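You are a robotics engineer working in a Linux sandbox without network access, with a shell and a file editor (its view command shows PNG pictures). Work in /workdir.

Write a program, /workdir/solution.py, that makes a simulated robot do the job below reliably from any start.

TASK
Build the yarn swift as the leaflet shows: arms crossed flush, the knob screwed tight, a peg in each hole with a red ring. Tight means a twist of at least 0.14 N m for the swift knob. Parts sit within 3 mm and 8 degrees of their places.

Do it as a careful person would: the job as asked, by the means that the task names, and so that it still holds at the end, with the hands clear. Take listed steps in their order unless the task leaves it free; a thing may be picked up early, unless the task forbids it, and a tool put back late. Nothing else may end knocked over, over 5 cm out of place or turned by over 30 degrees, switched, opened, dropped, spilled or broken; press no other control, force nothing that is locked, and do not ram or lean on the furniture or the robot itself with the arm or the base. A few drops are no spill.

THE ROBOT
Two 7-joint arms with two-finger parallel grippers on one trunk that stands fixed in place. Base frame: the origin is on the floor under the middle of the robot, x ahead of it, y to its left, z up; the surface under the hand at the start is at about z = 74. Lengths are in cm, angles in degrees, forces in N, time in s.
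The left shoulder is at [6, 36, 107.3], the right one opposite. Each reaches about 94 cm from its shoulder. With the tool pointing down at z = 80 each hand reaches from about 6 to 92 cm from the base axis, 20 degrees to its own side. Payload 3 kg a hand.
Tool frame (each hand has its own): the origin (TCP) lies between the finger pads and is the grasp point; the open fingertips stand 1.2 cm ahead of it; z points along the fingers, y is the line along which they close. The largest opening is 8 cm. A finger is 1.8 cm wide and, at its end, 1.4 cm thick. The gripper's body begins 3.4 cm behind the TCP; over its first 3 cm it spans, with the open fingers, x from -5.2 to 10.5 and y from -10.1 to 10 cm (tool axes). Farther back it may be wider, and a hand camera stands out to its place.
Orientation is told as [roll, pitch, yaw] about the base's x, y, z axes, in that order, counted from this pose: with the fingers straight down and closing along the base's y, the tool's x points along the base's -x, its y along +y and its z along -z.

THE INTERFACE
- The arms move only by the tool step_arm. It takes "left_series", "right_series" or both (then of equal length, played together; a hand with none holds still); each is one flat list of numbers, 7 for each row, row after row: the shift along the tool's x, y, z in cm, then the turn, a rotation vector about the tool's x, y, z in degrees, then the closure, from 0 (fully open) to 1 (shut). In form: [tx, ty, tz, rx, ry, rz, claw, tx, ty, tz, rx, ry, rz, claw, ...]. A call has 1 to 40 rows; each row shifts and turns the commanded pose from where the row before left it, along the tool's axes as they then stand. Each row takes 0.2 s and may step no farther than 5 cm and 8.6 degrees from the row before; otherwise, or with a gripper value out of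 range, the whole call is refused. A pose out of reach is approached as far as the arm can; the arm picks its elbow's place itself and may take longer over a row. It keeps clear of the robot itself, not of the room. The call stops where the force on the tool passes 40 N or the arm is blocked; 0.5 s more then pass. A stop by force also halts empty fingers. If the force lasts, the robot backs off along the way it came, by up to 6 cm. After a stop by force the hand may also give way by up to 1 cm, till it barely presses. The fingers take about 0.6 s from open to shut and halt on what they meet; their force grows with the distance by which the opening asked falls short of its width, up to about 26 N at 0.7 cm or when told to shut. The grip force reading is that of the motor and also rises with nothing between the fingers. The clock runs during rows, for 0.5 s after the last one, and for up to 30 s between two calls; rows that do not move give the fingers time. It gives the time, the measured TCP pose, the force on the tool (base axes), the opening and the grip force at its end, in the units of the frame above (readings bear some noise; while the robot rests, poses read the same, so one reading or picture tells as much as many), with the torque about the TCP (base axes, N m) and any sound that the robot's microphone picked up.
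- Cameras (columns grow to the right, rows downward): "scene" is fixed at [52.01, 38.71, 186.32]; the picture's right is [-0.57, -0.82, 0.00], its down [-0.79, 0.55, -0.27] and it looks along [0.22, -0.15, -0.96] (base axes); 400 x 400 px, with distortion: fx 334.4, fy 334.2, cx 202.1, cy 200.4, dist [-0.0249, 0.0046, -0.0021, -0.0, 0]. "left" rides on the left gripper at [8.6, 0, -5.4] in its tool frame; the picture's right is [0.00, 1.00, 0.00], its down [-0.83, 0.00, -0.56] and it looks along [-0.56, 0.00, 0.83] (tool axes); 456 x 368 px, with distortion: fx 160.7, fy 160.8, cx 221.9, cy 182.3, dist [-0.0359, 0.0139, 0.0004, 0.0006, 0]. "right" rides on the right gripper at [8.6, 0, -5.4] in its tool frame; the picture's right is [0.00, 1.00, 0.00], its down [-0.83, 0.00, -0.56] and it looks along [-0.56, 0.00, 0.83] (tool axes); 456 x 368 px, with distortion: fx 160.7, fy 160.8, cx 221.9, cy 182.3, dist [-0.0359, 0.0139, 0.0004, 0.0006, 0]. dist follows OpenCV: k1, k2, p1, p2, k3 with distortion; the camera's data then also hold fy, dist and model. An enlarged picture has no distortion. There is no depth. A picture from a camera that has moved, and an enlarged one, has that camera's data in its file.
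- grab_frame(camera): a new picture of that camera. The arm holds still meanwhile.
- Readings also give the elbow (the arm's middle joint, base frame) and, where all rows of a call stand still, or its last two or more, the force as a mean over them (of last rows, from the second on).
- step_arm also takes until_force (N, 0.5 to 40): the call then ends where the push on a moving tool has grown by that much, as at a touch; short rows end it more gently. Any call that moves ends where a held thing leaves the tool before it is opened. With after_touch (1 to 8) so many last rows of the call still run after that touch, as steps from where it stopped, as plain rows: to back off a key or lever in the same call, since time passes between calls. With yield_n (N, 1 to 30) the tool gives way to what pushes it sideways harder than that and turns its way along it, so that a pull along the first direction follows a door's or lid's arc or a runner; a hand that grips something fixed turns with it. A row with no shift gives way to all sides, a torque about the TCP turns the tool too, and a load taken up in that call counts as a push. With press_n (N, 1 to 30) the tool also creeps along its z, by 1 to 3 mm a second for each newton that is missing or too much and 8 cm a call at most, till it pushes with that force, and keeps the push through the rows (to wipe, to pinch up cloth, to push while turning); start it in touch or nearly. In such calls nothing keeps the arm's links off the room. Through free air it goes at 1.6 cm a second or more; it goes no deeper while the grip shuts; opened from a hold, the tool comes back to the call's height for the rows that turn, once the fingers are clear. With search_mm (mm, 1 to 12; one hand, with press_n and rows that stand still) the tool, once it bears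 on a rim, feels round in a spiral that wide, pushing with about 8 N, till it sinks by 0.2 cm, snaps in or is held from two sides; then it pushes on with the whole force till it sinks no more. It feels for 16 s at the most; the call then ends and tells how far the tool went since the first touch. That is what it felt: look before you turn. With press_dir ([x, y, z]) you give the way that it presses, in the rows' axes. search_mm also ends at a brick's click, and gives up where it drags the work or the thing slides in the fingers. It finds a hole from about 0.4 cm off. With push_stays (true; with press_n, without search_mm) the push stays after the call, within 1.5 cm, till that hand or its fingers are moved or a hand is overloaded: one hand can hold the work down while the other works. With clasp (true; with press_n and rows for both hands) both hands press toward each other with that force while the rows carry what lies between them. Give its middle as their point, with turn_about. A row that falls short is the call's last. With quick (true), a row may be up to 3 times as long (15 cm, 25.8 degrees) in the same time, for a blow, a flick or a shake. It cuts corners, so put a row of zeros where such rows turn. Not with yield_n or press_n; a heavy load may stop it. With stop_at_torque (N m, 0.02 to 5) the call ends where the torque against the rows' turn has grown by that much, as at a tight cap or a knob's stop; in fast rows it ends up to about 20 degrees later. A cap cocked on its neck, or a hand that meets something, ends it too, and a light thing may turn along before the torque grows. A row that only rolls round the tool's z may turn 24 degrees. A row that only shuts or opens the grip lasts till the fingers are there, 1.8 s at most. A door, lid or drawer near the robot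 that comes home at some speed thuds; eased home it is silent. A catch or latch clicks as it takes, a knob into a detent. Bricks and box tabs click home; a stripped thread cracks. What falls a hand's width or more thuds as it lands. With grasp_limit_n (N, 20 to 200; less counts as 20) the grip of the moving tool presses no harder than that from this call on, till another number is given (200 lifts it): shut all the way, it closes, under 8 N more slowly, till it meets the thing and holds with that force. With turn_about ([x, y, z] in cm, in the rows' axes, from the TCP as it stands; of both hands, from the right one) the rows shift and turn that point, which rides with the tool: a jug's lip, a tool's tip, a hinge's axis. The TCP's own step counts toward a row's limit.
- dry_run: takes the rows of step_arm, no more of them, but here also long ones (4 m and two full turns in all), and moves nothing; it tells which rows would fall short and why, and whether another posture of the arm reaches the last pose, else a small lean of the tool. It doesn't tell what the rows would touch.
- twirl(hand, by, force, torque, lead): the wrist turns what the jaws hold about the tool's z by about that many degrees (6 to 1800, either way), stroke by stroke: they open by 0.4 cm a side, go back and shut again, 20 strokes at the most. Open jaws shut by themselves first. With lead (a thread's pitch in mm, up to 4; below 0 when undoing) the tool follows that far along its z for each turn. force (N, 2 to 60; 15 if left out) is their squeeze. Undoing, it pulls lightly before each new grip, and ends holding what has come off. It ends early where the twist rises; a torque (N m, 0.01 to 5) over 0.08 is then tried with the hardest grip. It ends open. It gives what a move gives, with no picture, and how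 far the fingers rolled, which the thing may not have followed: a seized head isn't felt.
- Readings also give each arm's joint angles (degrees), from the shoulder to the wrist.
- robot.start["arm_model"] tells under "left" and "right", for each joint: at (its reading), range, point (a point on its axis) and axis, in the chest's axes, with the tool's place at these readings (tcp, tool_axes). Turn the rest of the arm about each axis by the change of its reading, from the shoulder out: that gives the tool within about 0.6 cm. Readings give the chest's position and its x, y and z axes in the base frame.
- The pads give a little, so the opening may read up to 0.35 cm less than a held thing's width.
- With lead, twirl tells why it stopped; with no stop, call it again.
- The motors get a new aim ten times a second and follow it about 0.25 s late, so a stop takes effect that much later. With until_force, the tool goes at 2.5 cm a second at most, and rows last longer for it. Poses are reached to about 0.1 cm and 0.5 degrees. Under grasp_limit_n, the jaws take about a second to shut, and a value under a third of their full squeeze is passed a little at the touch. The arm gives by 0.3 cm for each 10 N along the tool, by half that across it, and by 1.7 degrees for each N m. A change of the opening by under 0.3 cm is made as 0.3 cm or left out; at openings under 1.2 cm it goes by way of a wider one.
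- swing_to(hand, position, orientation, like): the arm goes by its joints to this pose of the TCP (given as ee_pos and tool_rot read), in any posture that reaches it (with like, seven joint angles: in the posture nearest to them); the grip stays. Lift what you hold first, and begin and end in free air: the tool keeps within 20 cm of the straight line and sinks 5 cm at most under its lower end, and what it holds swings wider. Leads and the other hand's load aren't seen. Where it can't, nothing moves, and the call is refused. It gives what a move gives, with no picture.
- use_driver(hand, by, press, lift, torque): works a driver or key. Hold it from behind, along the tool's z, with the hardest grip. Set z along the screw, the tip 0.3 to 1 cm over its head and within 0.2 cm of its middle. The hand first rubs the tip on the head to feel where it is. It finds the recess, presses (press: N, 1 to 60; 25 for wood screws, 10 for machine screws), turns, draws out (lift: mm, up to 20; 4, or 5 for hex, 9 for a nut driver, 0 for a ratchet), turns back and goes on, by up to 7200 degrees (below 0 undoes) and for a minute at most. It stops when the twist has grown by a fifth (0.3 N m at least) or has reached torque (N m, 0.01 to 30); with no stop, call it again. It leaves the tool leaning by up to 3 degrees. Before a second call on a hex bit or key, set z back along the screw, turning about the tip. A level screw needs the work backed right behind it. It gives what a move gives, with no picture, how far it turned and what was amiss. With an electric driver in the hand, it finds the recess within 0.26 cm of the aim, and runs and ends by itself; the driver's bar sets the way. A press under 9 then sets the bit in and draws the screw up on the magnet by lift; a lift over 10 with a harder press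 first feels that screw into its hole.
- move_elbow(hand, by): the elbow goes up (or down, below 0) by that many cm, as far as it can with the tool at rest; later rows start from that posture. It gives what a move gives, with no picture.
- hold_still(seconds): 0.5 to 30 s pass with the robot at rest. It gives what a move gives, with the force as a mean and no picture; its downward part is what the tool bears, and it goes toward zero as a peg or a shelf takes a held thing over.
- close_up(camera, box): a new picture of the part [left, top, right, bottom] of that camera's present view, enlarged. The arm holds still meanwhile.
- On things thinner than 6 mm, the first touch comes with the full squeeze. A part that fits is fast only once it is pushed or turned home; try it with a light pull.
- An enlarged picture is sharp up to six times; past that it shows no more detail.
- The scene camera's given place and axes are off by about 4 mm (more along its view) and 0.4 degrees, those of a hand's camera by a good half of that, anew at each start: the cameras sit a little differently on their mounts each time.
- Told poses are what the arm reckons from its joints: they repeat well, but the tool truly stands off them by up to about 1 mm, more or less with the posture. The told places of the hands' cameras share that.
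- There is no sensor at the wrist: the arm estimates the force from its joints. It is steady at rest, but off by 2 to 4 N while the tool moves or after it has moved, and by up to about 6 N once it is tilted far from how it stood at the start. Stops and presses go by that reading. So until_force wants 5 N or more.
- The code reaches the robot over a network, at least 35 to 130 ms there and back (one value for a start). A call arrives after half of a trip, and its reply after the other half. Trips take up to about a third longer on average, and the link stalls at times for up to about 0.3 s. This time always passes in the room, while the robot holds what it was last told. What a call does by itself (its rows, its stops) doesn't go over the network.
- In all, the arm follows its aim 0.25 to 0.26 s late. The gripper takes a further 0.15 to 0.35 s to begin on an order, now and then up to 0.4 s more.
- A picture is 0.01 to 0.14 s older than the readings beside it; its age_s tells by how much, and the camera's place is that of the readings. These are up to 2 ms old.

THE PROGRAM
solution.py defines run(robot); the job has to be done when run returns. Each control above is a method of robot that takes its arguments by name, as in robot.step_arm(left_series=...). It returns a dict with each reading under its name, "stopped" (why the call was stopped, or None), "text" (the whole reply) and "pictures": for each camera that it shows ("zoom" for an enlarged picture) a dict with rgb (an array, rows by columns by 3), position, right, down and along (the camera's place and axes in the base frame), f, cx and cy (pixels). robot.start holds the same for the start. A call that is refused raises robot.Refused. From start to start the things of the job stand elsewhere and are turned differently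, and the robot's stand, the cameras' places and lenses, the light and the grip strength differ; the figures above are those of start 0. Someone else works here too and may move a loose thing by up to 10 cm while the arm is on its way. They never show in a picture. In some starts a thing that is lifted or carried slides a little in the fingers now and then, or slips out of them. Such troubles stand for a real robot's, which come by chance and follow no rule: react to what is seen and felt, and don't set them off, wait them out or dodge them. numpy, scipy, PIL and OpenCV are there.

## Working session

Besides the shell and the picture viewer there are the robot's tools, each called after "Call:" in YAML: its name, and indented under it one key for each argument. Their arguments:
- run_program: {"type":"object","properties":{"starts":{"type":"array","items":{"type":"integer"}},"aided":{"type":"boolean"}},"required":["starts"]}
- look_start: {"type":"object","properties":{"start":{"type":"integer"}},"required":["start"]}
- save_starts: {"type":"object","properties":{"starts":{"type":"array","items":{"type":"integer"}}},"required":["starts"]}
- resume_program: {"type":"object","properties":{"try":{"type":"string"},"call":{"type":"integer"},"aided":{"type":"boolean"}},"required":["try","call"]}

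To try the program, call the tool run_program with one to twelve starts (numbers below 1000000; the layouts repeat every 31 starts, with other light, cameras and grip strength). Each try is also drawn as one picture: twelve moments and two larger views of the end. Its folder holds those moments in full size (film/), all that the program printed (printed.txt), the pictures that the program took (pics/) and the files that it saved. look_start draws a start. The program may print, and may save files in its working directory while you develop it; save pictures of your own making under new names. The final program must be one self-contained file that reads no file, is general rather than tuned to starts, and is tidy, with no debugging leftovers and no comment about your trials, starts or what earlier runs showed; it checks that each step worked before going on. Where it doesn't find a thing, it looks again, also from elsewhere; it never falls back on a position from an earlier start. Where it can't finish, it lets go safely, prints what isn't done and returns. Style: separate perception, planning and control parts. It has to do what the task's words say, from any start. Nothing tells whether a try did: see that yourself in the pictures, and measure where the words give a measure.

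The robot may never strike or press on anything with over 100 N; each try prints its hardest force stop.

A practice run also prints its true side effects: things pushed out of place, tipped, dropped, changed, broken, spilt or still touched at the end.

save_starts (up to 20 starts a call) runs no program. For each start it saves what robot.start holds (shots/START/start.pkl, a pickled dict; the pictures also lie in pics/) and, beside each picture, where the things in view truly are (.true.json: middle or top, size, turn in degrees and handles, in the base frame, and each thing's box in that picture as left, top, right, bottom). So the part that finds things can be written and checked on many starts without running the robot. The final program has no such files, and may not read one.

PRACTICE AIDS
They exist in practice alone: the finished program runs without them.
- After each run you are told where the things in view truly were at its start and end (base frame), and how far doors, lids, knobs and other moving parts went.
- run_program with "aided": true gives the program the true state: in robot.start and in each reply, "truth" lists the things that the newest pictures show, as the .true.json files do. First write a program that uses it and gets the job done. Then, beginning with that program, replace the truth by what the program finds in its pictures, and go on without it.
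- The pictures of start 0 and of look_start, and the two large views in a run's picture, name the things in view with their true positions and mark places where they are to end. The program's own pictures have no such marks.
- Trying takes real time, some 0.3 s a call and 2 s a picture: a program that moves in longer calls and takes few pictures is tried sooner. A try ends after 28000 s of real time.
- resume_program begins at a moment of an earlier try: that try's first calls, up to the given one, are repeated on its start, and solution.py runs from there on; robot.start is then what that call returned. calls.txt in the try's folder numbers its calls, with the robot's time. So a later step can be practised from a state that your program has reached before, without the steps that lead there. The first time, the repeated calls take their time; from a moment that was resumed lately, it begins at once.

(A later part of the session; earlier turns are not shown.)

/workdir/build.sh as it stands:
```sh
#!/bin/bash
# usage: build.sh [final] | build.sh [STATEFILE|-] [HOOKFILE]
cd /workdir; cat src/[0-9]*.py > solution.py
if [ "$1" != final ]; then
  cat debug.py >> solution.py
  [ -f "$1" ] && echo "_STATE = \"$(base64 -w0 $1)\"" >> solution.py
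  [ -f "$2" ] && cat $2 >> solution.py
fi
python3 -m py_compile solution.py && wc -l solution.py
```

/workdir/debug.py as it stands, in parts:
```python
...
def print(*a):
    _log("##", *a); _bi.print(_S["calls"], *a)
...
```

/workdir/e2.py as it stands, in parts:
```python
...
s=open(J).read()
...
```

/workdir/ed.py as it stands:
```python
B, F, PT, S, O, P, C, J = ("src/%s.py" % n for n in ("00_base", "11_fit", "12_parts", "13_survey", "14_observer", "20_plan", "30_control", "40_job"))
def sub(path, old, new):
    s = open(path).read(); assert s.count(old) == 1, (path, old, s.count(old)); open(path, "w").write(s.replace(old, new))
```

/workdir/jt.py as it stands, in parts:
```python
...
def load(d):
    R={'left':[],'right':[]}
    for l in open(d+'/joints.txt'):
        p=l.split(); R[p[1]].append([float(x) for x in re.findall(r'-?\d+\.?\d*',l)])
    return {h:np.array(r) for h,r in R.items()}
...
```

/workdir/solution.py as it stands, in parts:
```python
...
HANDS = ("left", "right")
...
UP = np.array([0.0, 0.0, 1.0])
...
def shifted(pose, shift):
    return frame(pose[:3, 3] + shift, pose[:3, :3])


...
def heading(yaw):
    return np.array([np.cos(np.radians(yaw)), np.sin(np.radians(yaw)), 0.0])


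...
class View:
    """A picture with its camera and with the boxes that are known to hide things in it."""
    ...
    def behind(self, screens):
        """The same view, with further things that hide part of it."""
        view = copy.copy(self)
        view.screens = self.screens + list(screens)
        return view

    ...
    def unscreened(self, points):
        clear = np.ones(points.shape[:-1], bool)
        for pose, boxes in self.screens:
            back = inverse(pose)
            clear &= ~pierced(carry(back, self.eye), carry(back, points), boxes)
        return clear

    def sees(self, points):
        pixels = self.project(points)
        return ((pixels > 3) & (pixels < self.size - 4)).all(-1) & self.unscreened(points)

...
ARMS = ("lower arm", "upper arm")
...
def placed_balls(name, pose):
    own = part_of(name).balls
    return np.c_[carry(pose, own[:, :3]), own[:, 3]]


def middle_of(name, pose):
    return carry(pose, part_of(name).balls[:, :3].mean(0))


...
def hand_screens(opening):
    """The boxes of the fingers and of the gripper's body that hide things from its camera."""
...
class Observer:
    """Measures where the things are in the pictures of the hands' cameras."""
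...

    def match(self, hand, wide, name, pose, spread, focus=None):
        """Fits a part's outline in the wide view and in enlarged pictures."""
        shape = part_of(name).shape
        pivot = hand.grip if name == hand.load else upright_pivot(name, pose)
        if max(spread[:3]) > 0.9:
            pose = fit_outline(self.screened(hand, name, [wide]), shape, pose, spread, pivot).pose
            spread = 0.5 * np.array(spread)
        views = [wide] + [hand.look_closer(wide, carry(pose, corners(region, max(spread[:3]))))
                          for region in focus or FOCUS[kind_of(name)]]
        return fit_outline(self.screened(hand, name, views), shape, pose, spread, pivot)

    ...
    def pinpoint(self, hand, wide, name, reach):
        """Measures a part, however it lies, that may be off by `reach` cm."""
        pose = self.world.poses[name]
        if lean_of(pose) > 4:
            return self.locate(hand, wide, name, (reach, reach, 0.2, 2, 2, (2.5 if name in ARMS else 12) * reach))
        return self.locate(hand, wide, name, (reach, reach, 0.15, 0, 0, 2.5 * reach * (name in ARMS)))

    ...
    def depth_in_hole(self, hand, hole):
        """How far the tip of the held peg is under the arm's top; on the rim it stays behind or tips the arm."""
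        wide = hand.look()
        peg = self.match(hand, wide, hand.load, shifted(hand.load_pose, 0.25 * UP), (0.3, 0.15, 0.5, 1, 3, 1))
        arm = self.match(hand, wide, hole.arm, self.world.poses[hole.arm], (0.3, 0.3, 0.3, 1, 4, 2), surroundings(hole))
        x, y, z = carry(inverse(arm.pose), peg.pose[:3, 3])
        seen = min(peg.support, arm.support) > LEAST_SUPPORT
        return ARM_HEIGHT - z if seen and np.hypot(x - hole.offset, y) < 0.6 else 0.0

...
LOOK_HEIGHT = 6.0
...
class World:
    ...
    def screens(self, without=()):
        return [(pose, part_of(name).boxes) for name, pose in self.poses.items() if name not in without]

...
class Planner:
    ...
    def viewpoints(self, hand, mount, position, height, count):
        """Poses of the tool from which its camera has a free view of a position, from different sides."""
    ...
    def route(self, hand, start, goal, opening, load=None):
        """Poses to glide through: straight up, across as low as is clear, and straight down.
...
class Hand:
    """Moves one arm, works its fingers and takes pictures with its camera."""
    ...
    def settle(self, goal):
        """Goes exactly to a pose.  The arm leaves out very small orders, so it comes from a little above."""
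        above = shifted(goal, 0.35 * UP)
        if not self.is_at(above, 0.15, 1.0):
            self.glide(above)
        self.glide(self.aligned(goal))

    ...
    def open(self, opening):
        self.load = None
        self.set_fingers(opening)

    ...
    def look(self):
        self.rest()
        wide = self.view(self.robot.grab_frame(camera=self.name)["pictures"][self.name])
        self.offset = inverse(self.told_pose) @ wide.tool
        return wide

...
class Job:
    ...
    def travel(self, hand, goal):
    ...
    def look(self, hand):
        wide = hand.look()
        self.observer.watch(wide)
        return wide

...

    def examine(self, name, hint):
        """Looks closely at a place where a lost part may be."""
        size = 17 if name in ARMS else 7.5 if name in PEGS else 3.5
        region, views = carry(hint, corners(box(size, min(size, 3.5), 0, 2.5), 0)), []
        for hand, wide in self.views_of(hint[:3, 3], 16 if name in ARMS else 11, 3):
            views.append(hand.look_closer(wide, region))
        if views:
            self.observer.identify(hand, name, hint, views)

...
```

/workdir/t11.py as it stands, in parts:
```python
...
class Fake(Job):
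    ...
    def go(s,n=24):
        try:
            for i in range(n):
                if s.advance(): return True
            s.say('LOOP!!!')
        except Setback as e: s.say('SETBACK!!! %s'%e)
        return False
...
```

View /tmp/m1.png

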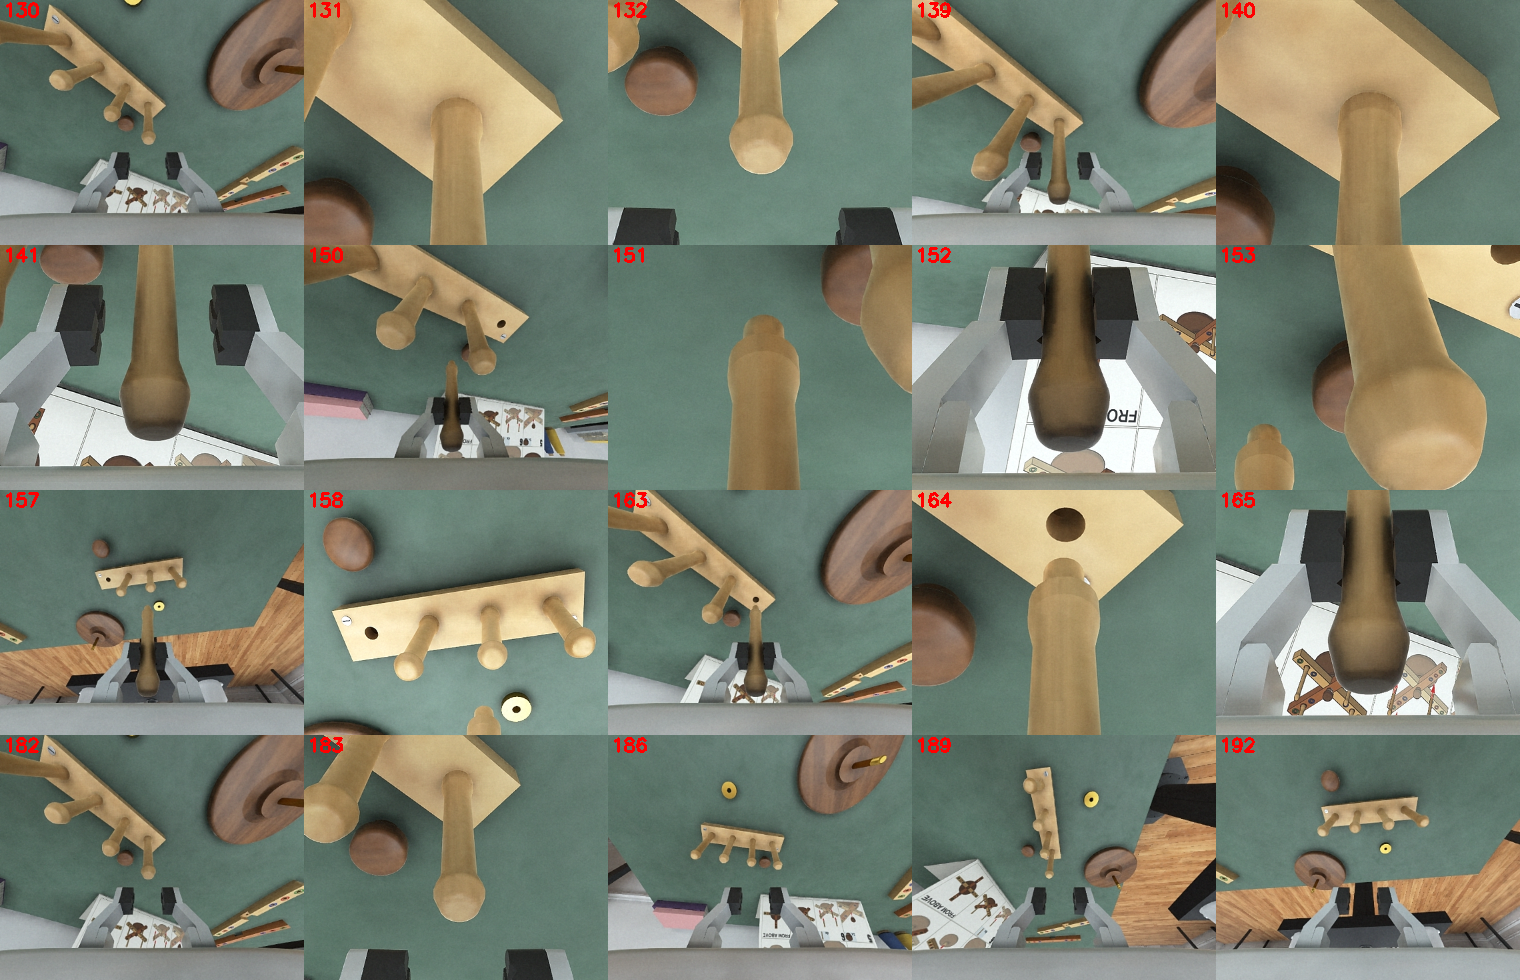

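```bash
cd /workdir; grep -n "def viewpoints" -A24 src/20_plan.py; grep -n "def sees" -B14 -A6 src/11_fit.py; grep -n "pinpoint(" src/*.py | cut -c1-150; grep -n '"ring": Part' -A3 src/12_parts.py | cut -c1-160;  grep -n '"knob": Part' -A7 src/12_parts.py | cut -c1-160
```

```text
735:    def viewpoints(self, hand, mount, position, height, count):
736-        """Poses of the tool from which its camera has a free view of a position, from different sides."""
737-        spheres, options, chosen = self.world.spheres(), [], []
738-        if "knob" in self.world.mounted and self.world.lost.keys() & PEGS:
739-            spheres = np.vstack([spheres] + [placed_balls(PEGS[0], level(hole.position))
740-                                             for hole in self.world.empty_holes()])
741-        probes = np.vstack([position + 0.5 * UP, circle(1.5, position + 0.5 * UP, 1.0)[0]])
742-        screens = self.world.screens([name for name, pose in self.world.poses.items()
743-                                      if np.linalg.norm(pose[:3, 3] - position) < 2 or name == "foot"])
744-        for turned, rise in itertools.product(range(-135, 136, 15), (0, 4, 8, 12)):
745-            yaw = wrist_yaw(hand, position, turned)
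746-            tool = tool_pose(within_reach(hand, position - 2 * heading(yaw) + (height + rise) * UP, 73), yaw)
747-            camera = tool @ mount
748-            x, y, z = carry(inverse(camera), position)
749-            if max(abs(x), abs(y)) < 0.7 * z and clearance([tool], HAND_AT_ANY_OPENING, spheres) > 2:
750-                hidden = sum(pierced(carry(inverse(pose), camera[:3, 3]), carry(inverse(pose), probes), boxes).mean()
751-                             for pose, boxes in screens)
752-                options.append((4 * hidden + z / 8, yaw, tool))
753-        while options and len(chosen) < count:
754-            chosen.append(min(options, key=lambda option: option[0] + sum(
755-                3 * max(1 - abs(wrapped(option[1] - other[1])) / 90, 0) for other in chosen)))
756-        return [tool for _, _, tool in sorted(chosen, key=lambda option: option[1])]
757-
758-    def route(self, hand, start, goal, opening, load=None):
759-        """Poses to glide through: straight up, across as low as is clear, and straight down.
45-        k1, k2, p1, p2, k3 = self.lens
46-        r2 = x * x + y * y
47-        gain = 1 + r2 * (k1 + r2 * (k2 + r2 * k3))
48-        bent = np.stack([x * gain + 2 * p1 * x * y + p2 * (r2 + 2 * x * x),
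49-                         y * gain + 2 * p2 * x * y + p1 * (r2 + 2 * y * y)], -1)
50-        return bent * self.focal + self.centre
51-
52-    def unscreened(self, points):
53-        clear = np.ones(points.shape[:-1], bool)
54-        for pose, boxes in self.screens:
55-            back = inverse(pose)
56-            clear &= ~pierced(carry(back, self.eye), carry(back, points), boxes)
57-        return clear
58-
59:    def sees(self, points):
60-        pixels = self.project(points)
61-        return ((pixels > 3) & (pixels < self.size - 4)).all(-1) & self.unscreened(points)
62-
63-    @staticmethod
64-    def sample(image, pixels):
65-        """Bilinear samples of an image at an array of pixels."""
src/14_observer.py:73:    def pinpoint(self, hand, wide, name, reach):
src/40_job.py:265:            self.observer.pinpoint(hand, wide, name, 1.2)
src/40_job.py:278:        pose = self.observer.pinpoint(hand, hand.look(), name, 0.4)
src/40_job.py:343:            self.observer.pinpoint(hand, wide, name, 0.6)
src/40_job.py:384:        self.observer.pinpoint(hand, self.withdraw(hand, hold_of(name).openings[-1] + 0.5), name, 2.0)
src/40_job.py:413:        pose = self.observer.pinpoint(hand, wide, name, 1.2)
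src/40_job.py:421:        self.observer.pinpoint(hand, hand.look(), name, 2.0)
65:    "ring": Part(
66-        Turned([(0, 0), (1.5, 0), (1.5, 1.0), (0, 1.0)], creases=(2,), marks=[(0.427, 1.0)], spacing=0.1),
67-        np.array([box(1.55, 0.9, 0, 1), box(0.9, 1.55, 0, 1), box(1.3, 1.3, 0, 1)]),
68-        ball_ring(1.0, 0.5, 0.65)),
71:    "knob": Part(
72-        Turned([(0, 0), (1.094, 0), (1.094, 0.62), (1.682, 1.12), (1.682, 2.07), (1.5, 2.31), (0, 2.6)],
73-               spacing=0.1),
74-        np.array([box(1.75, 1.0, 1.0, 2.5), box(1.0, 1.75, 1.0, 2.5), box(1.45, 1.45, 1.0, 2.5),
75-                  box(1.1, 1.1, 0, 1.0)]),
76-        np.vstack([ball_ring(0.7, 1.55, 1.1), balls((0,), (0,), (0.7,), 1.2)])),
77-    "peg": Part(
78-        Turned([(0, 0), (0.35, 0), (0.498, 0.22), (0.498, TENON), (0.795, TENON), (0.795, 2.2),
```

```bash
cd /workdir; rm -rf src_v7; cp -r src src_v7; cat > e4.py <<'EOF'
import sys; sys.path.insert(0,'/workdir')
from ed import *
sub(O,'''    def match(self, hand, wide, name, pose, spread, focus=None):''','''    def is_hidden(self, view, name):
        """Whether other things cover much of a part in this view."""
        spheres = placed_balls(name, self.world.poses[name])
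        points = np.vstack([spheres[:, :3] + 0.7 * spheres[:, 3:] * heading(way) for way in (0, 90, 180, 270)])
        covered = view.sees(points) & ~view.behind(self.world.screens([name])).unscreened(points)
        return covered.mean() > 0.45

    def match(self, hand, wide, name, pose, spread, focus=None):''')
sub(J,'''    def examine(self, name, hint):''','''    def pinpoint(self, hand, wide, name, reach):
        """Measures a part in the hand's view; if things hide it there, the hand looks from elsewhere and comes back."""
        if not self.observer.is_hidden(wide, name):
            return self.observer.pinpoint(hand, wide, name, reach)
        start = hand.pose
        for viewpoint in self.planner.viewpoints(hand.name, hand.mount, self.world.poses[name][:3, 3], 18, 1):
            self.travel(hand, viewpoint)
            wide = hand.look()
        pose = self.observer.pinpoint(hand, wide, name, reach)
        self.travel(hand, start)
        return pose

    def examine(self, name, hint):''')
sub(J,'''            self.observer.pinpoint(hand, wide, name, 1.2)
            if name in ARMS''','''            self.pinpoint(hand, wide, name, 1.2)
            if name in ARMS''')
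sub(J,'''        pose = self.observer.pinpoint(hand, hand.look(), name, 0.4)
        hand.settle(shifted(goal, (middle_of(name, pose) - before) * [1, 1, 0]))
''','''        wide = hand.look()
        if not self.observer.is_hidden(wide, name):
            pose = self.observer.pinpoint(hand, wide, name, 0.4)
            hand.settle(shifted(goal, (middle_of(name, pose) - before) * [1, 1, 0]))
''')
sub(J,'''        pose = self.observer.pinpoint(hand, wide, name, 1.2)
        start =''','''        pose = self.pinpoint(hand, wide, name, 1.2)
        start =''')
sub(J,'''        self.observer.pinpoint(hand, hand.look(), name, 2.0)
        return True''','''        self.pinpoint(hand, hand.look(), name, 2.0)
        return True''')
EOF
python3 e4.py; ./build.sh final; awk 'length>120' solution.py; cp solution.py final_c.py; cat > t21.py <<'EOF'
from t11 import *
import json
s0=pickle.load(open(sorted(glob.glob('shots/*/start.pkl'))[0],'rb'))
class R: start=s0
H=Hand(R,'right'); PIC=s0['pictures']['right']
def frac(w,tool,name,opening):
    view=View(PIC,tool@H.mount,tool,[(tool,hand_screens(opening))])
    spheres=placed_balls(name,w.poses[name])
    points=np.vstack([spheres[:,:3]+0.7*spheres[:,3:]*heading(way) for way in (0,90,180,270)])
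    f=(view.sees(points)&~view.behind(w.screens([name])).unscreened(points)).mean()
    assert (f>0.45)==Observer(w).is_hidden(view,name)
    return f
class F3(Fake):
    def fetch(s,name,purpose):
        g=purpose(s.planner,name,HANDS); t=g.pose@g.grip
        s.f.append((name,frac(s.world,shifted(t,LOOK_HEIGHT*UP),name,g.opening),frac(s.world,t,name,g.opening)))
        return Fake.fetch(s,name,purpose)
    def push(s,h,name,exits):
        p=s.planner.push(name,exits,h.load,h.name,h.grip)
        if p.start is not None:
            t=shifted(p.start,4*UP)@h.grip
            v=s.planner.viewpoints(h.name,H.mount,s.world.poses[name][:3,3],18,1)
            ok=v and s.planner.route(h.name,t,v[0],1.3,(h.load,h.held)) is not None and s.planner.route(h.name,v[0],t,1.3,(h.load,h.held)) is not None
            s.f.append(('PUSH%s '%('' if ok else '!!!')+name,frac(s.world,t,name,1.3),frac(s.world,v[0],name,1.3)+1e-3)); 
        return Fake.push(s,h,name,exits)
for k,dd in enumerate(pickle.load(open('worlds.pkl','rb'))):
    if str(k) not in sys.argv[1:]: continue
    J=F3(dd); J.f=[]; r=J.go(); print(k,r,' '.join('%s %.2f/%.2f'%x for x in J.f if max(x[1:])>0.25 or 'PUSH' in x[0]),flush=True)
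EOF
(python3 t21.py $(seq 0 2 30) 15 > /tmp/a.txt 2>&1 & python3 t21.py $(seq 1 2 13) $(seq 17 2 29) > /tmp/b.txt 2>&1; wait); cat /tmp/a.txt /tmp/b.txt | sort -n | grep -v "True $" | cut -c1-220; cat /tmp/a.txt /tmp/b.txt | grep -c True
```

```text
2566 solution.py
4 True PUSH ring 0.00/0.00 PUSH ring 1.00/0.00
10 True PUSH ring 0.00/0.00
15 True PUSH knob 1.00/0.00 PUSH knob 0.00/0.00
19 True peg 2 0.44/0.79
22 True PUSH ring 0.00/0.00 PUSH ring 0.00/0.00
29 True PUSH knob 0.00/0.00 PUSH knob 0.00/0.00 PUSH knob 0.00/0.00 PUSH knob 0.00/0.00 PUSH knob 1.00/0.00
31
```

```bash
cd /workdir; cmp solution.py final_c.py && cat src/[0-9]*.py | cmp - solution.py && python3 -m py_compile solution.py && echo same; grep -c "_HOOK\|pickle" solution.py
```

```text
same
0
```

Call:
run_program:
  starts: [232,236,237,238,239,240,241,244,246,248,252,263]

```text
start 232: the program ran to its end; ended at 873 s after 763 calls; force stops 0; side effects: none; picture: runs/102_start232/film.png
truly, at the start (base frame, cm): swift foot middle [82.2, 23.9, 78.2], turned 42.0 degrees; bearing ring middle [61.6, 8.5, 74.5], turned -84.0 degrees; lower swift arm middle [74.9, 45.8, 75.0], turned 22.0 degrees; upper swift arm middle [84.9, 65.2, 75.0], turned 2.0 degrees; skein peg middle [76.0, -1.0, 79.9], turned -90.0 degrees; skein peg middle [76.0, -6.0, 79.9], turned -90.0 degrees; skein peg middle [76.0, -11.0, 79.9], turned -90.0 degrees; skein peg middle [76.0, -16.0, 79.9], turned -90.0 degrees; swift knob middle [82.4, -1.6, 75.3], turned -44.0 degrees
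truly, at the end (base frame, cm): swift foot middle [59.3, 8.1, 78.2], turned -42.0 degrees; lower swift arm middle [59.3, 8.1, 80.0], turned -93.0 degrees; upper swift arm middle [59.3, 8.1, 80.0], turned -4.0 degrees; skein peg middle [71.3, 7.3, 84.9], turned -34.0 degrees; skein peg middle [47.3, 9.0, 84.9], turned -48.0 degrees; skein peg middle [58.7, -3.9, 84.9], turned -150.0 degrees; skein peg middle [59.8, 20.1, 84.9], turned -115.0 degrees; swift knob middle [59.3, 8.1, 82.5], turned -123.0 degrees
setback: moved: lower arm
The swift is built.

start 236: the program ran to its end; ended at 718 s after 667 calls; force stops 0; side effects: none; picture: runs/102_start236/film.png
truly, at the start (base frame, cm): swift foot middle [64.4, 16.3, 78.2], turned -3.0 degrees; bearing ring middle [58.6, 1.1, 74.5], turned 157.0 degrees; lower swift arm middle [75.2, 34.1, 75.0], turned -17.0 degrees; upper swift arm middle [73.0, 52.7, 75.0], turned -9.0 degrees; skein peg middle [76.0, -11.0, 79.9], turned -90.0 degrees; skein peg middle [76.0, -16.0, 79.9], turned -90.0 degrees; skein peg middle [76.0, -21.0, 79.9], turned -90.0 degrees; skein peg middle [76.0, -26.0, 79.9], turned -90.0 degrees; swift knob middle [68.2, -13.7, 75.3], turned -22.0 degrees
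truly, at the end (base frame, cm): swift foot middle [61.0, 13.0, 78.2], turned -87.0 degrees; lower swift arm middle [61.0, 12.9, 80.0], turned -171.0 degrees; upper swift arm middle [61.0, 12.9, 80.0], turned -80.0 degrees; skein peg middle [63.0, 1.1, 84.9], turned -126.0 degrees; skein peg middle [49.1, 11.0, 84.9], turned -11.0 degrees; skein peg middle [59.0, 24.8, 84.9], turned -135.0 degrees; skein peg middle [72.9, 14.7, 84.9], turned -21.0 degrees; swift knob middle [61.0, 13.0, 82.5], turned 129.0 degrees
The swift is built.

start 237: the program ran to its end; ended at 733 s after 648 calls; force stops 0; side effects: none; picture: runs/102_start237/film.png
truly, at the start (base frame, cm): swift foot middle [78.5, 8.1, 78.2], turned -2.0 degrees; bearing ring middle [66.7, -34.0, 74.5], turned -55.0 degrees; lower swift arm middle [73.7, 26.8, 75.0], turned 7.0 degrees; upper swift arm middle [77.0, 48.4, 75.0], turned -14.0 degrees; skein peg middle [76.0, -21.0, 79.9], turned -90.0 degrees; skein peg middle [76.0, -26.0, 79.9], turned -90.0 degrees; skein peg middle [76.0, -31.0, 79.9], turned -90.0 degrees; skein peg middle [76.0, -36.0, 79.9], turned -90.0 degrees; swift knob middle [64.5, -1.8, 75.3], turned 121.0 degrees
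truly, at the end (base frame, cm): swift foot middle [60.5, 9.1, 78.2], turned -80.0 degrees; lower swift arm middle [60.5, 9.1, 80.0], turned -100.0 degrees; upper swift arm middle [60.5, 9.1, 80.0], turned -11.0 degrees; skein peg middle [48.6, 11.3, 84.9], turned -55.0 degrees; skein peg middle [72.3, 6.9, 84.9], turned -64.0 degrees; skein peg middle [58.5, -2.7, 84.9], turned -145.0 degrees; skein peg middle [62.5, 21.0, 84.9], turned -100.0 degrees; swift knob middle [60.5, 9.1, 82.5], turned 103.0 degrees
The swift is built.

start 238: the program ran to its end; ended at 725 s after 646 calls; force stops 0; side effects: none; picture: runs/102_start238/film.png
truly, at the start (base frame, cm): swift foot middle [73.6, 18.6, 78.2], turned 38.0 degrees; bearing ring middle [82.7, -3.5, 74.5], turned 115.0 degrees; lower swift arm middle [78.9, 37.1, 75.0], turned 1.0 degrees; upper swift arm middle [83.4, 50.2, 75.0], turned 12.0 degrees; skein peg middle [76.0, -11.0, 79.9], turned -90.0 degrees; skein peg middle [76.0, -16.0, 79.9], turned -90.0 degrees; skein peg middle [76.0, -21.0, 79.9], turned -90.0 degrees; skein peg middle [76.0, -26.0, 79.9], turned -90.0 degrees; swift knob middle [69.1, -32.8, 75.3], turned 125.0 degrees
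truly, at the end (base frame, cm): swift foot middle [60.8, 4.0, 78.2], turned -58.0 degrees; lower swift arm middle [60.8, 4.0, 80.0], turned 180.0 degrees; upper swift arm middle [60.8, 4.0, 80.0], turned -89.0 degrees; skein peg middle [61.0, -8.1, 84.9], turned -135.0 degrees; skein peg middle [48.8, 4.0, 84.9], turned -22.0 degrees; skein peg middle [60.7, 16.0, 84.9], turned -146.0 degrees; skein peg middle [72.8, 3.8, 84.9], turned -12.0 degrees; swift knob middle [60.8, 4.0, 82.5], turned -124.0 degrees
The swift is built.

start 239: the program ran to its end; ended at 934 s after 797 calls; force stops 0; side effects: none; picture: runs/102_start239/film.png
truly, at the start (base frame, cm): swift foot middle [65.6, 1.2, 78.2], turned 172.0 degrees; bearing ring middle [90.3, -11.1, 74.5], turned 175.0 degrees; lower swift arm middle [74.8, 24.8, 75.0], turned 33.0 degrees; upper swift arm middle [81.9, 53.0, 75.0], turned 173.0 degrees; skein peg middle [76.0, -11.0, 79.9], turned -90.0 degrees; skein peg middle [76.0, -16.0, 79.9], turned -90.0 degrees; skein peg middle [76.0, -21.0, 79.9], turned -90.0 degrees; skein peg middle [76.0, -26.0, 79.9], turned -90.0 degrees; swift knob middle [79.7, -1.4, 75.3], turned 159.0 degrees
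truly, at the end (base frame, cm): swift foot middle [60.9, 4.1, 78.2], turned 17.0 degrees; lower swift arm middle [60.8, 4.1, 80.0], turned 171.0 degrees; upper swift arm middle [60.8, 4.1, 80.0], turned 80.0 degrees; skein peg middle [58.7, -7.7, 84.9], turned -145.0 degrees; skein peg middle [63.0, 15.9, 84.9], turned -116.0 degrees; skein peg middle [49.0, 6.0, 84.9], turned -54.0 degrees; skein peg middle [72.7, 2.1, 84.9], turned -32.0 degrees; swift knob middle [60.9, 4.1, 82.5], turned 177.0 degrees
setback: moved: knob
The swift is built.

start 240: the program ran to its end; ended at 841 s after 716 calls; force stops 0; side effects: none; picture: runs/102_start240/film.png
truly, at the start (base frame, cm): swift foot middle [74.3, 12.0, 78.2], turned 145.0 degrees; bearing ring middle [74.6, -2.3, 74.5], turned -180.0 degrees; lower swift arm middle [83.5, 29.7, 75.0], turned 7.0 degrees; upper swift arm middle [80.7, 52.1, 75.0], turned -18.0 degrees; skein peg middle [81.0, -11.0, 79.9], turned -90.0 degrees; skein peg middle [81.0, -16.0, 79.9], turned -90.0 degrees; skein peg middle [81.0, -21.0, 79.9], turned -90.0 degrees; skein peg middle [81.0, -26.0, 79.9], turned -90.0 degrees; swift knob middle [64.0, -13.8, 75.3], turned -45.0 degrees
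truly, at the end (base frame, cm): swift foot middle [64.2, 3.0, 78.2], turned 72.0 degrees; lower swift arm middle [64.1, 3.1, 80.0], turned -99.0 degrees; upper swift arm middle [64.1, 3.1, 80.0], turned -10.0 degrees; skein peg middle [76.0, 1.1, 84.9], turned -28.0 degrees; skein peg middle [62.3, -8.8, 84.9], turned -150.0 degrees; skein peg middle [52.3, 5.1, 84.9], turned -35.0 degrees; skein peg middle [65.9, 14.9, 84.9], turned -144.0 degrees; swift knob middle [64.2, 3.0, 82.5], turned 18.0 degrees
setback: moved: foot
setback: the foot slipped out of the fingers
setback: the upper arm slipped out of the fingers
The swift is built.

start 241: the program ran to its end; ended at 747 s after 651 calls; force stops 0; side effects: none; picture: runs/102_start241/film.png
truly, at the start (base frame, cm): swift foot middle [84.1, 12.7, 78.2], turned -158.0 degrees; bearing ring middle [65.2, -7.8, 74.5], turned -89.0 degrees; lower swift arm middle [77.5, 34.0, 75.0], turned -12.0 degrees; upper swift arm middle [82.4, 53.8, 75.0], turned -8.0 degrees; skein peg middle [81.0, -11.0, 79.9], turned -90.0 degrees; skein peg middle [81.0, -16.0, 79.9], turned -90.0 degrees; skein peg middle [81.0, -21.0, 79.9], turned -90.0 degrees; skein peg middle [81.0, -26.0, 79.9], turned -90.0 degrees; swift knob middle [77.8, -4.3, 75.3], turned 134.0 degrees
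truly, at the end (base frame, cm): swift foot middle [65.5, 3.9, 78.2], turned 137.0 degrees; lower swift arm middle [65.5, 3.8, 80.0], turned -180.0 degrees; upper swift arm middle [65.5, 3.9, 80.0], turned -89.0 degrees; skein peg middle [65.3, 15.9, 84.9], turned -114.0 degrees; skein peg middle [65.8, -8.1, 84.9], turned -142.0 degrees; skein peg middle [77.5, 3.9, 84.9], turned -10.0 degrees; skein peg middle [53.5, 3.8, 84.9], turned -51.0 degrees; swift knob middle [65.5, 3.9, 82.5], turned -64.0 degrees
The swift is built.

start 244: the program ran to its end; ended at 783 s after 695 calls; force stops 0; side effects: none; picture: runs/102_start244/film.png
truly, at the start (base frame, cm): swift foot middle [78.8, 11.5, 78.2], turned -49.0 degrees; bearing ring middle [63.6, -12.4, 74.5], turned 91.0 degrees; lower swift arm middle [72.1, 39.8, 75.0], turned 28.0 degrees; upper swift arm middle [81.2, 57.5, 75.0], turned 9.0 degrees; skein peg middle [76.0, -6.0, 79.9], turned -90.0 degrees; skein peg middle [76.0, -11.0, 79.9], turned -90.0 degrees; skein peg middle [76.0, -16.0, 79.9], turned -90.0 degrees; skein peg middle [76.0, -21.0, 79.9], turned -90.0 degrees; swift knob middle [60.1, 0.2, 75.3], turned -148.0 degrees
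truly, at the end (base frame, cm): swift foot middle [60.7, 12.2, 78.2], turned -130.0 degrees; lower swift arm middle [60.7, 12.2, 80.0], turned -101.0 degrees; upper swift arm middle [60.7, 12.2, 80.0], turned -12.0 degrees; skein peg middle [72.4, 9.7, 84.9], turned -31.0 degrees; skein peg middle [49.0, 14.7, 84.9], turned -58.0 degrees; skein peg middle [62.9, 24.0, 84.9], turned -116.0 degrees; skein peg middle [58.4, 0.4, 84.9], turned -148.0 degrees; swift knob middle [60.7, 12.2, 82.5], turned -85.0 degrees
setback: the peg 3 isn't where it was last seen
The swift is built.

start 246: the program ran to its end; ended at 870 s after 740 calls; force stops 0; side effects: none; picture: runs/102_start246/film.png
truly, at the start (base frame, cm): swift foot middle [78.9, 23.5, 78.2], turned -179.0 degrees; bearing ring middle [77.6, 8.1, 74.5], turned -48.0 degrees; lower swift arm middle [75.9, 39.4, 75.0], turned -172.0 degrees; upper swift arm middle [80.2, 58.0, 75.0], turned 153.0 degrees; skein peg middle [76.0, -1.0, 79.9], turned -90.0 degrees; skein peg middle [76.0, -6.0, 79.9], turned -90.0 degrees; skein peg middle [76.0, -11.0, 79.9], turned -90.0 degrees; skein peg middle [76.0, -16.0, 79.9], turned -90.0 degrees; swift knob middle [86.1, -4.2, 75.3], turned -14.0 degrees
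truly, at the end (base frame, cm): swift foot middle [58.9, 8.9, 78.2], turned 111.0 degrees; lower swift arm middle [58.8, 8.9, 80.0], turned 85.0 degrees; upper swift arm middle [58.8, 8.9, 80.0], turned 174.0 degrees; skein peg middle [59.9, 20.9, 84.9], turned -59.0 degrees; skein peg middle [57.7, -3.1, 84.9], turned -127.0 degrees; skein peg middle [46.9, 10.1, 84.9], turned -50.0 degrees; skein peg middle [70.8, 7.6, 84.9], turned -21.0 degrees; swift knob middle [58.9, 8.9, 82.5], turned -42.0 degrees
The swift is built.

start 248: the program ran to its end; ended at 662 s after 650 calls; force stops 0; side effects: none; picture: runs/102_start248/film.png
truly, at the start (base frame, cm): swift foot middle [84.1, 28.0, 78.2], turned 170.0 degrees; bearing ring middle [69.9, -0.6, 74.5], turned -138.0 degrees; lower swift arm middle [77.0, 47.2, 75.0], turned -1.0 degrees; upper swift arm middle [83.6, 64.1, 75.0], turned 175.0 degrees; skein peg middle [81.0, -6.0, 79.9], turned -90.0 degrees; skein peg middle [81.0, -11.0, 79.9], turned -90.0 degrees; skein peg middle [81.0, -16.0, 79.9], turned -90.0 degrees; skein peg middle [81.0, -21.0, 79.9], turned -90.0 degrees; swift knob middle [78.1, 9.3, 75.3], turned -29.0 degrees
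truly, at the end (base frame, cm): swift foot middle [64.4, 9.8, 78.2], turned 102.0 degrees; lower swift arm middle [64.4, 9.9, 80.0], turned -106.0 degrees; upper swift arm middle [64.4, 9.9, 80.0], turned 163.0 degrees; skein peg middle [67.7, 21.4, 84.9], turned -77.0 degrees; skein peg middle [61.0, -1.6, 84.9], turned -152.0 degrees; skein peg middle [52.9, 13.3, 84.9], turned -68.0 degrees; skein peg middle [75.9, 6.4, 84.9], turned -31.0 degrees; swift knob middle [64.4, 9.8, 82.5], turned -44.0 degrees
The swift is built.

start 252: the program ran to its end; ended at 815 s after 663 calls; force stops 0; side effects: none; picture: runs/102_start252/film.png
truly, at the start (base frame, cm): swift foot middle [74.1, 10.9, 78.2], turned -155.0 degrees; bearing ring middle [83.6, -5.4, 74.5], turned -36.0 degrees; lower swift arm middle [75.3, 34.3, 75.0], turned 176.0 degrees; upper swift arm middle [83.9, 48.4, 75.0], turned 165.0 degrees; skein peg middle [76.0, -6.0, 79.9], turned -90.0 degrees; skein peg middle [76.0, -11.0, 79.9], turned -90.0 degrees; skein peg middle [76.0, -16.0, 79.9], turned -90.0 degrees; skein peg middle [76.0, -21.0, 79.9], turned -90.0 degrees; swift knob middle [64.4, -24.8, 75.3], turned -157.0 degrees
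truly, at the end (base frame, cm): swift foot middle [58.7, 7.2, 78.2], turned 7.0 degrees; lower swift arm middle [58.7, 7.3, 80.0], turned -79.0 degrees; upper swift arm middle [58.7, 7.3, 80.0], turned 11.0 degrees; skein peg middle [56.4, 19.1, 84.9], turned -109.0 degrees; skein peg middle [61.1, -4.5, 84.9], turned -123.0 degrees; skein peg middle [70.5, 9.6, 84.9], turned -3.0 degrees; skein peg middle [47.0, 4.8, 84.9], turned -35.0 degrees; swift knob middle [58.7, 7.2, 82.5], turned -155.0 degrees
The swift is built.

start 263: the program ran to its end; ended at 902 s after 772 calls; force stops 0; side effects: none; picture: runs/102_start263/film.png
truly, at the start (base frame, cm): swift foot middle [82.2, 23.9, 78.2], turned 42.0 degrees; bearing ring middle [61.6, 8.5, 74.5], turned -84.0 degrees; lower swift arm middle [74.9, 45.8, 75.0], turned 22.0 degrees; upper swift arm middle [84.9, 65.2, 75.0], turned 2.0 degrees; skein peg middle [76.0, -1.0, 79.9], turned -90.0 degrees; skein peg middle [76.0, -6.0, 79.9], turned -90.0 degrees; skein peg middle [76.0, -11.0, 79.9], turned -90.0 degrees; skein peg middle [76.0, -16.0, 79.9], turned -90.0 degrees; swift knob middle [82.4, -1.6, 75.3], turned -44.0 degrees
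truly, at the end (base frame, cm): swift foot middle [58.9, 8.8, 78.2], turned -27.0 degrees; lower swift arm middle [58.9, 8.8, 80.0], turned -94.0 degrees; upper swift arm middle [58.9, 8.8, 80.0], turned -4.0 degrees; skein peg middle [58.1, -3.2, 84.9], turned -132.0 degrees; skein peg middle [70.8, 8.0, 84.9], turned -26.0 degrees; skein peg middle [59.6, 20.8, 84.9], turned -151.0 degrees; skein peg middle [46.9, 9.7, 84.9], turned -26.0 degrees; swift knob middle [58.9, 8.8, 82.5], turned -22.0 degrees
setback: moved: lower arm
The swift is built.
```

```bash
cd /workdir; python3 - <<'EOF'
import cv2,numpy as np,glob
ns=(232,236,237,238,239,240,241,244,246,248,252,263)
ims=[]
for n in ns:
    fs=sorted(glob.glob(f'runs/102_start{n}/pics/*.png'),key=lambda f:int(f.split('/')[-1].split('_')[0]))
    w=[f for f in fs if 'zoom' not in f and 'scene' not in f][-1]
    i=cv2.resize(cv2.imread(w)[0:290,48:408],(396,319)); cv2.putText(i,str(n),(4,22),0,.8,(0,0,255),2); ims.append(i)
cv2.imwrite('/tmp/m1.png',np.vstack([np.hstack(ims[k:k+4]) for k in (0,4,8)]))
d='runs/102_start244/'
fs=sorted(glob.glob(d+'pics/*.png'),key=lambda f:int(f.split('/')[-1].split('_')[0]))
P=[l for l in (l.split() for l in open(d+'calls.txt')) if l[3] in('grab_frame','close_up')]
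sel=[(f,l) for f,l in zip(fs[len(fs)-len(P):],P) if l[3]=='grab_frame'][-36:]
ims=[cv2.resize(cv2.imread(f)[0:310,28:428],(200,155),interpolation=cv2.INTER_AREA) for f,l in sel]
for i,(f,l) in zip(ims,sel): cv2.putText(i,l[0],(3,14),0,.5,(0,0,255),2)
cv2.imwrite('/tmp/m2.png',np.vstack([np.hstack(ims[k:k+9]) for k in range(0,36,9)]))
EOF
cmp solution.py final_c.py && echo same; grep -n "open(\|import " solution.py | grep -v "hand.open\|def open"
```

```text
same
6:import copy
7:import functools
8:import itertools
9:from collections import namedtuple
11:import cv2
12:import numpy as np
13:from scipy.optimize import least_squares
14:from scipy.spatial.transform import Rotation
```

View /tmp/m1.png

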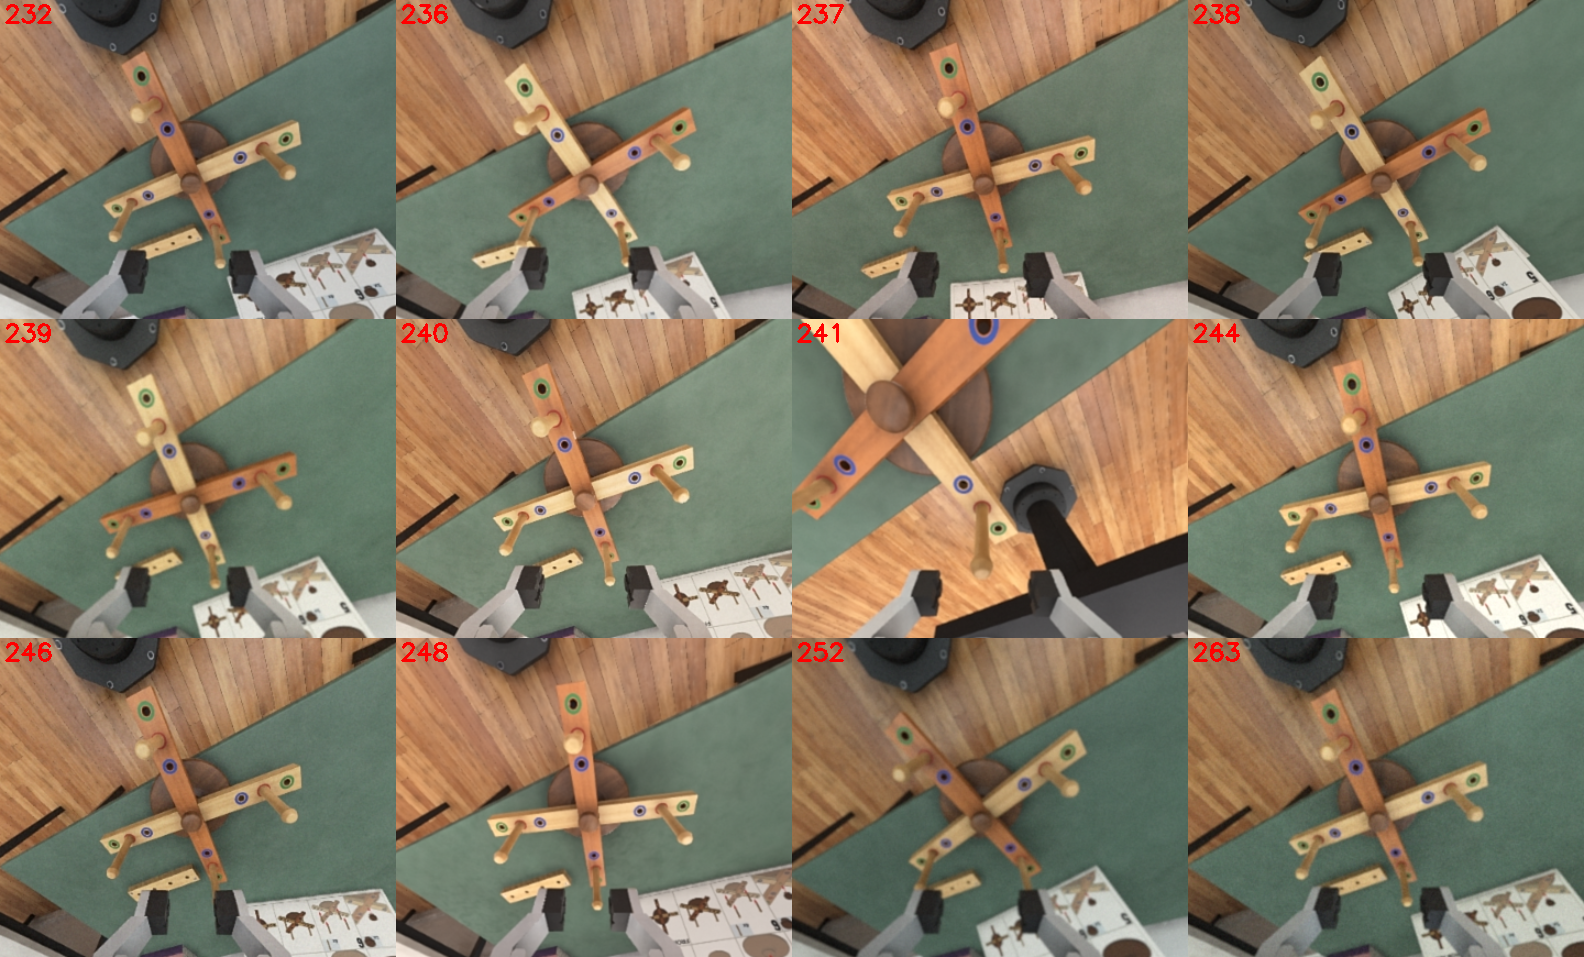

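View /tmp/m2.png

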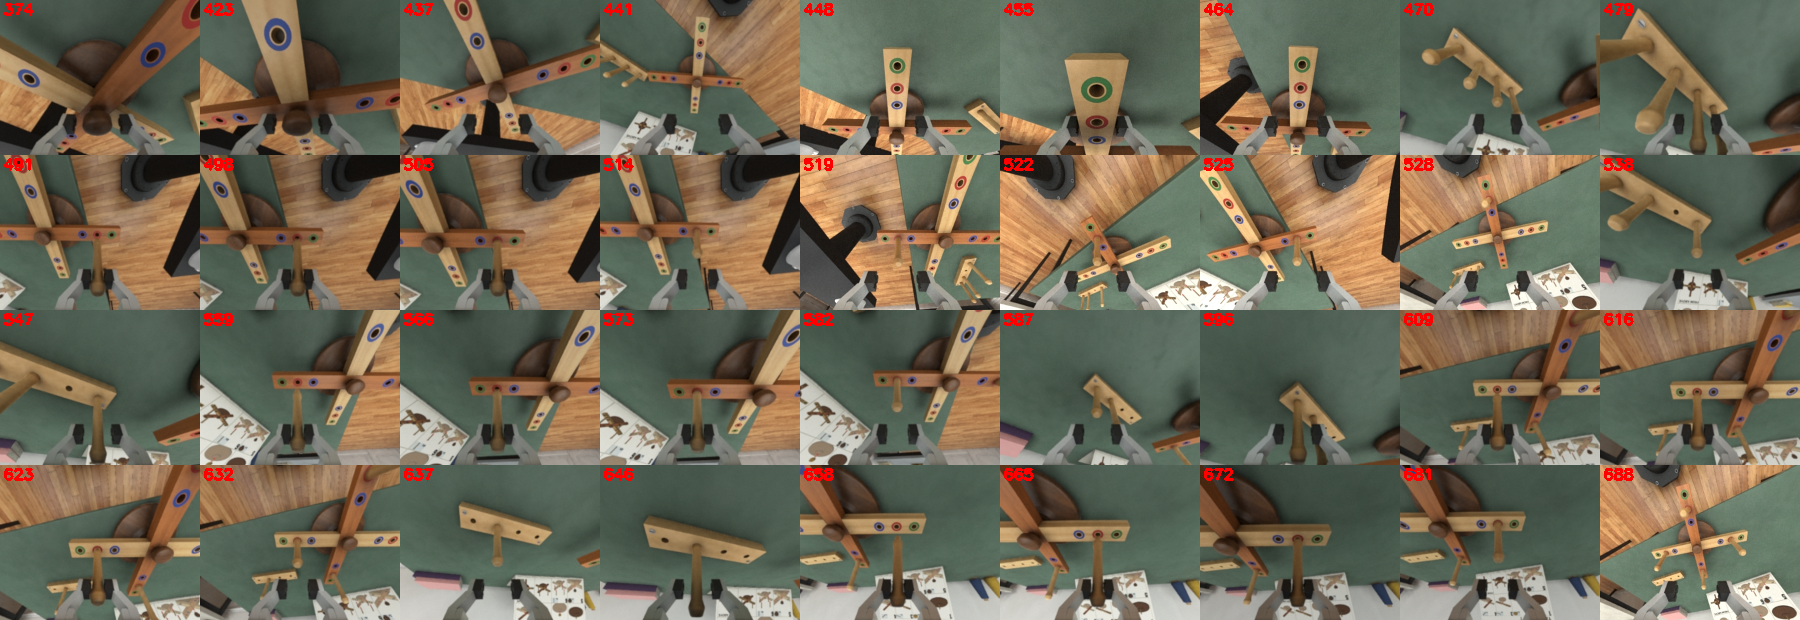

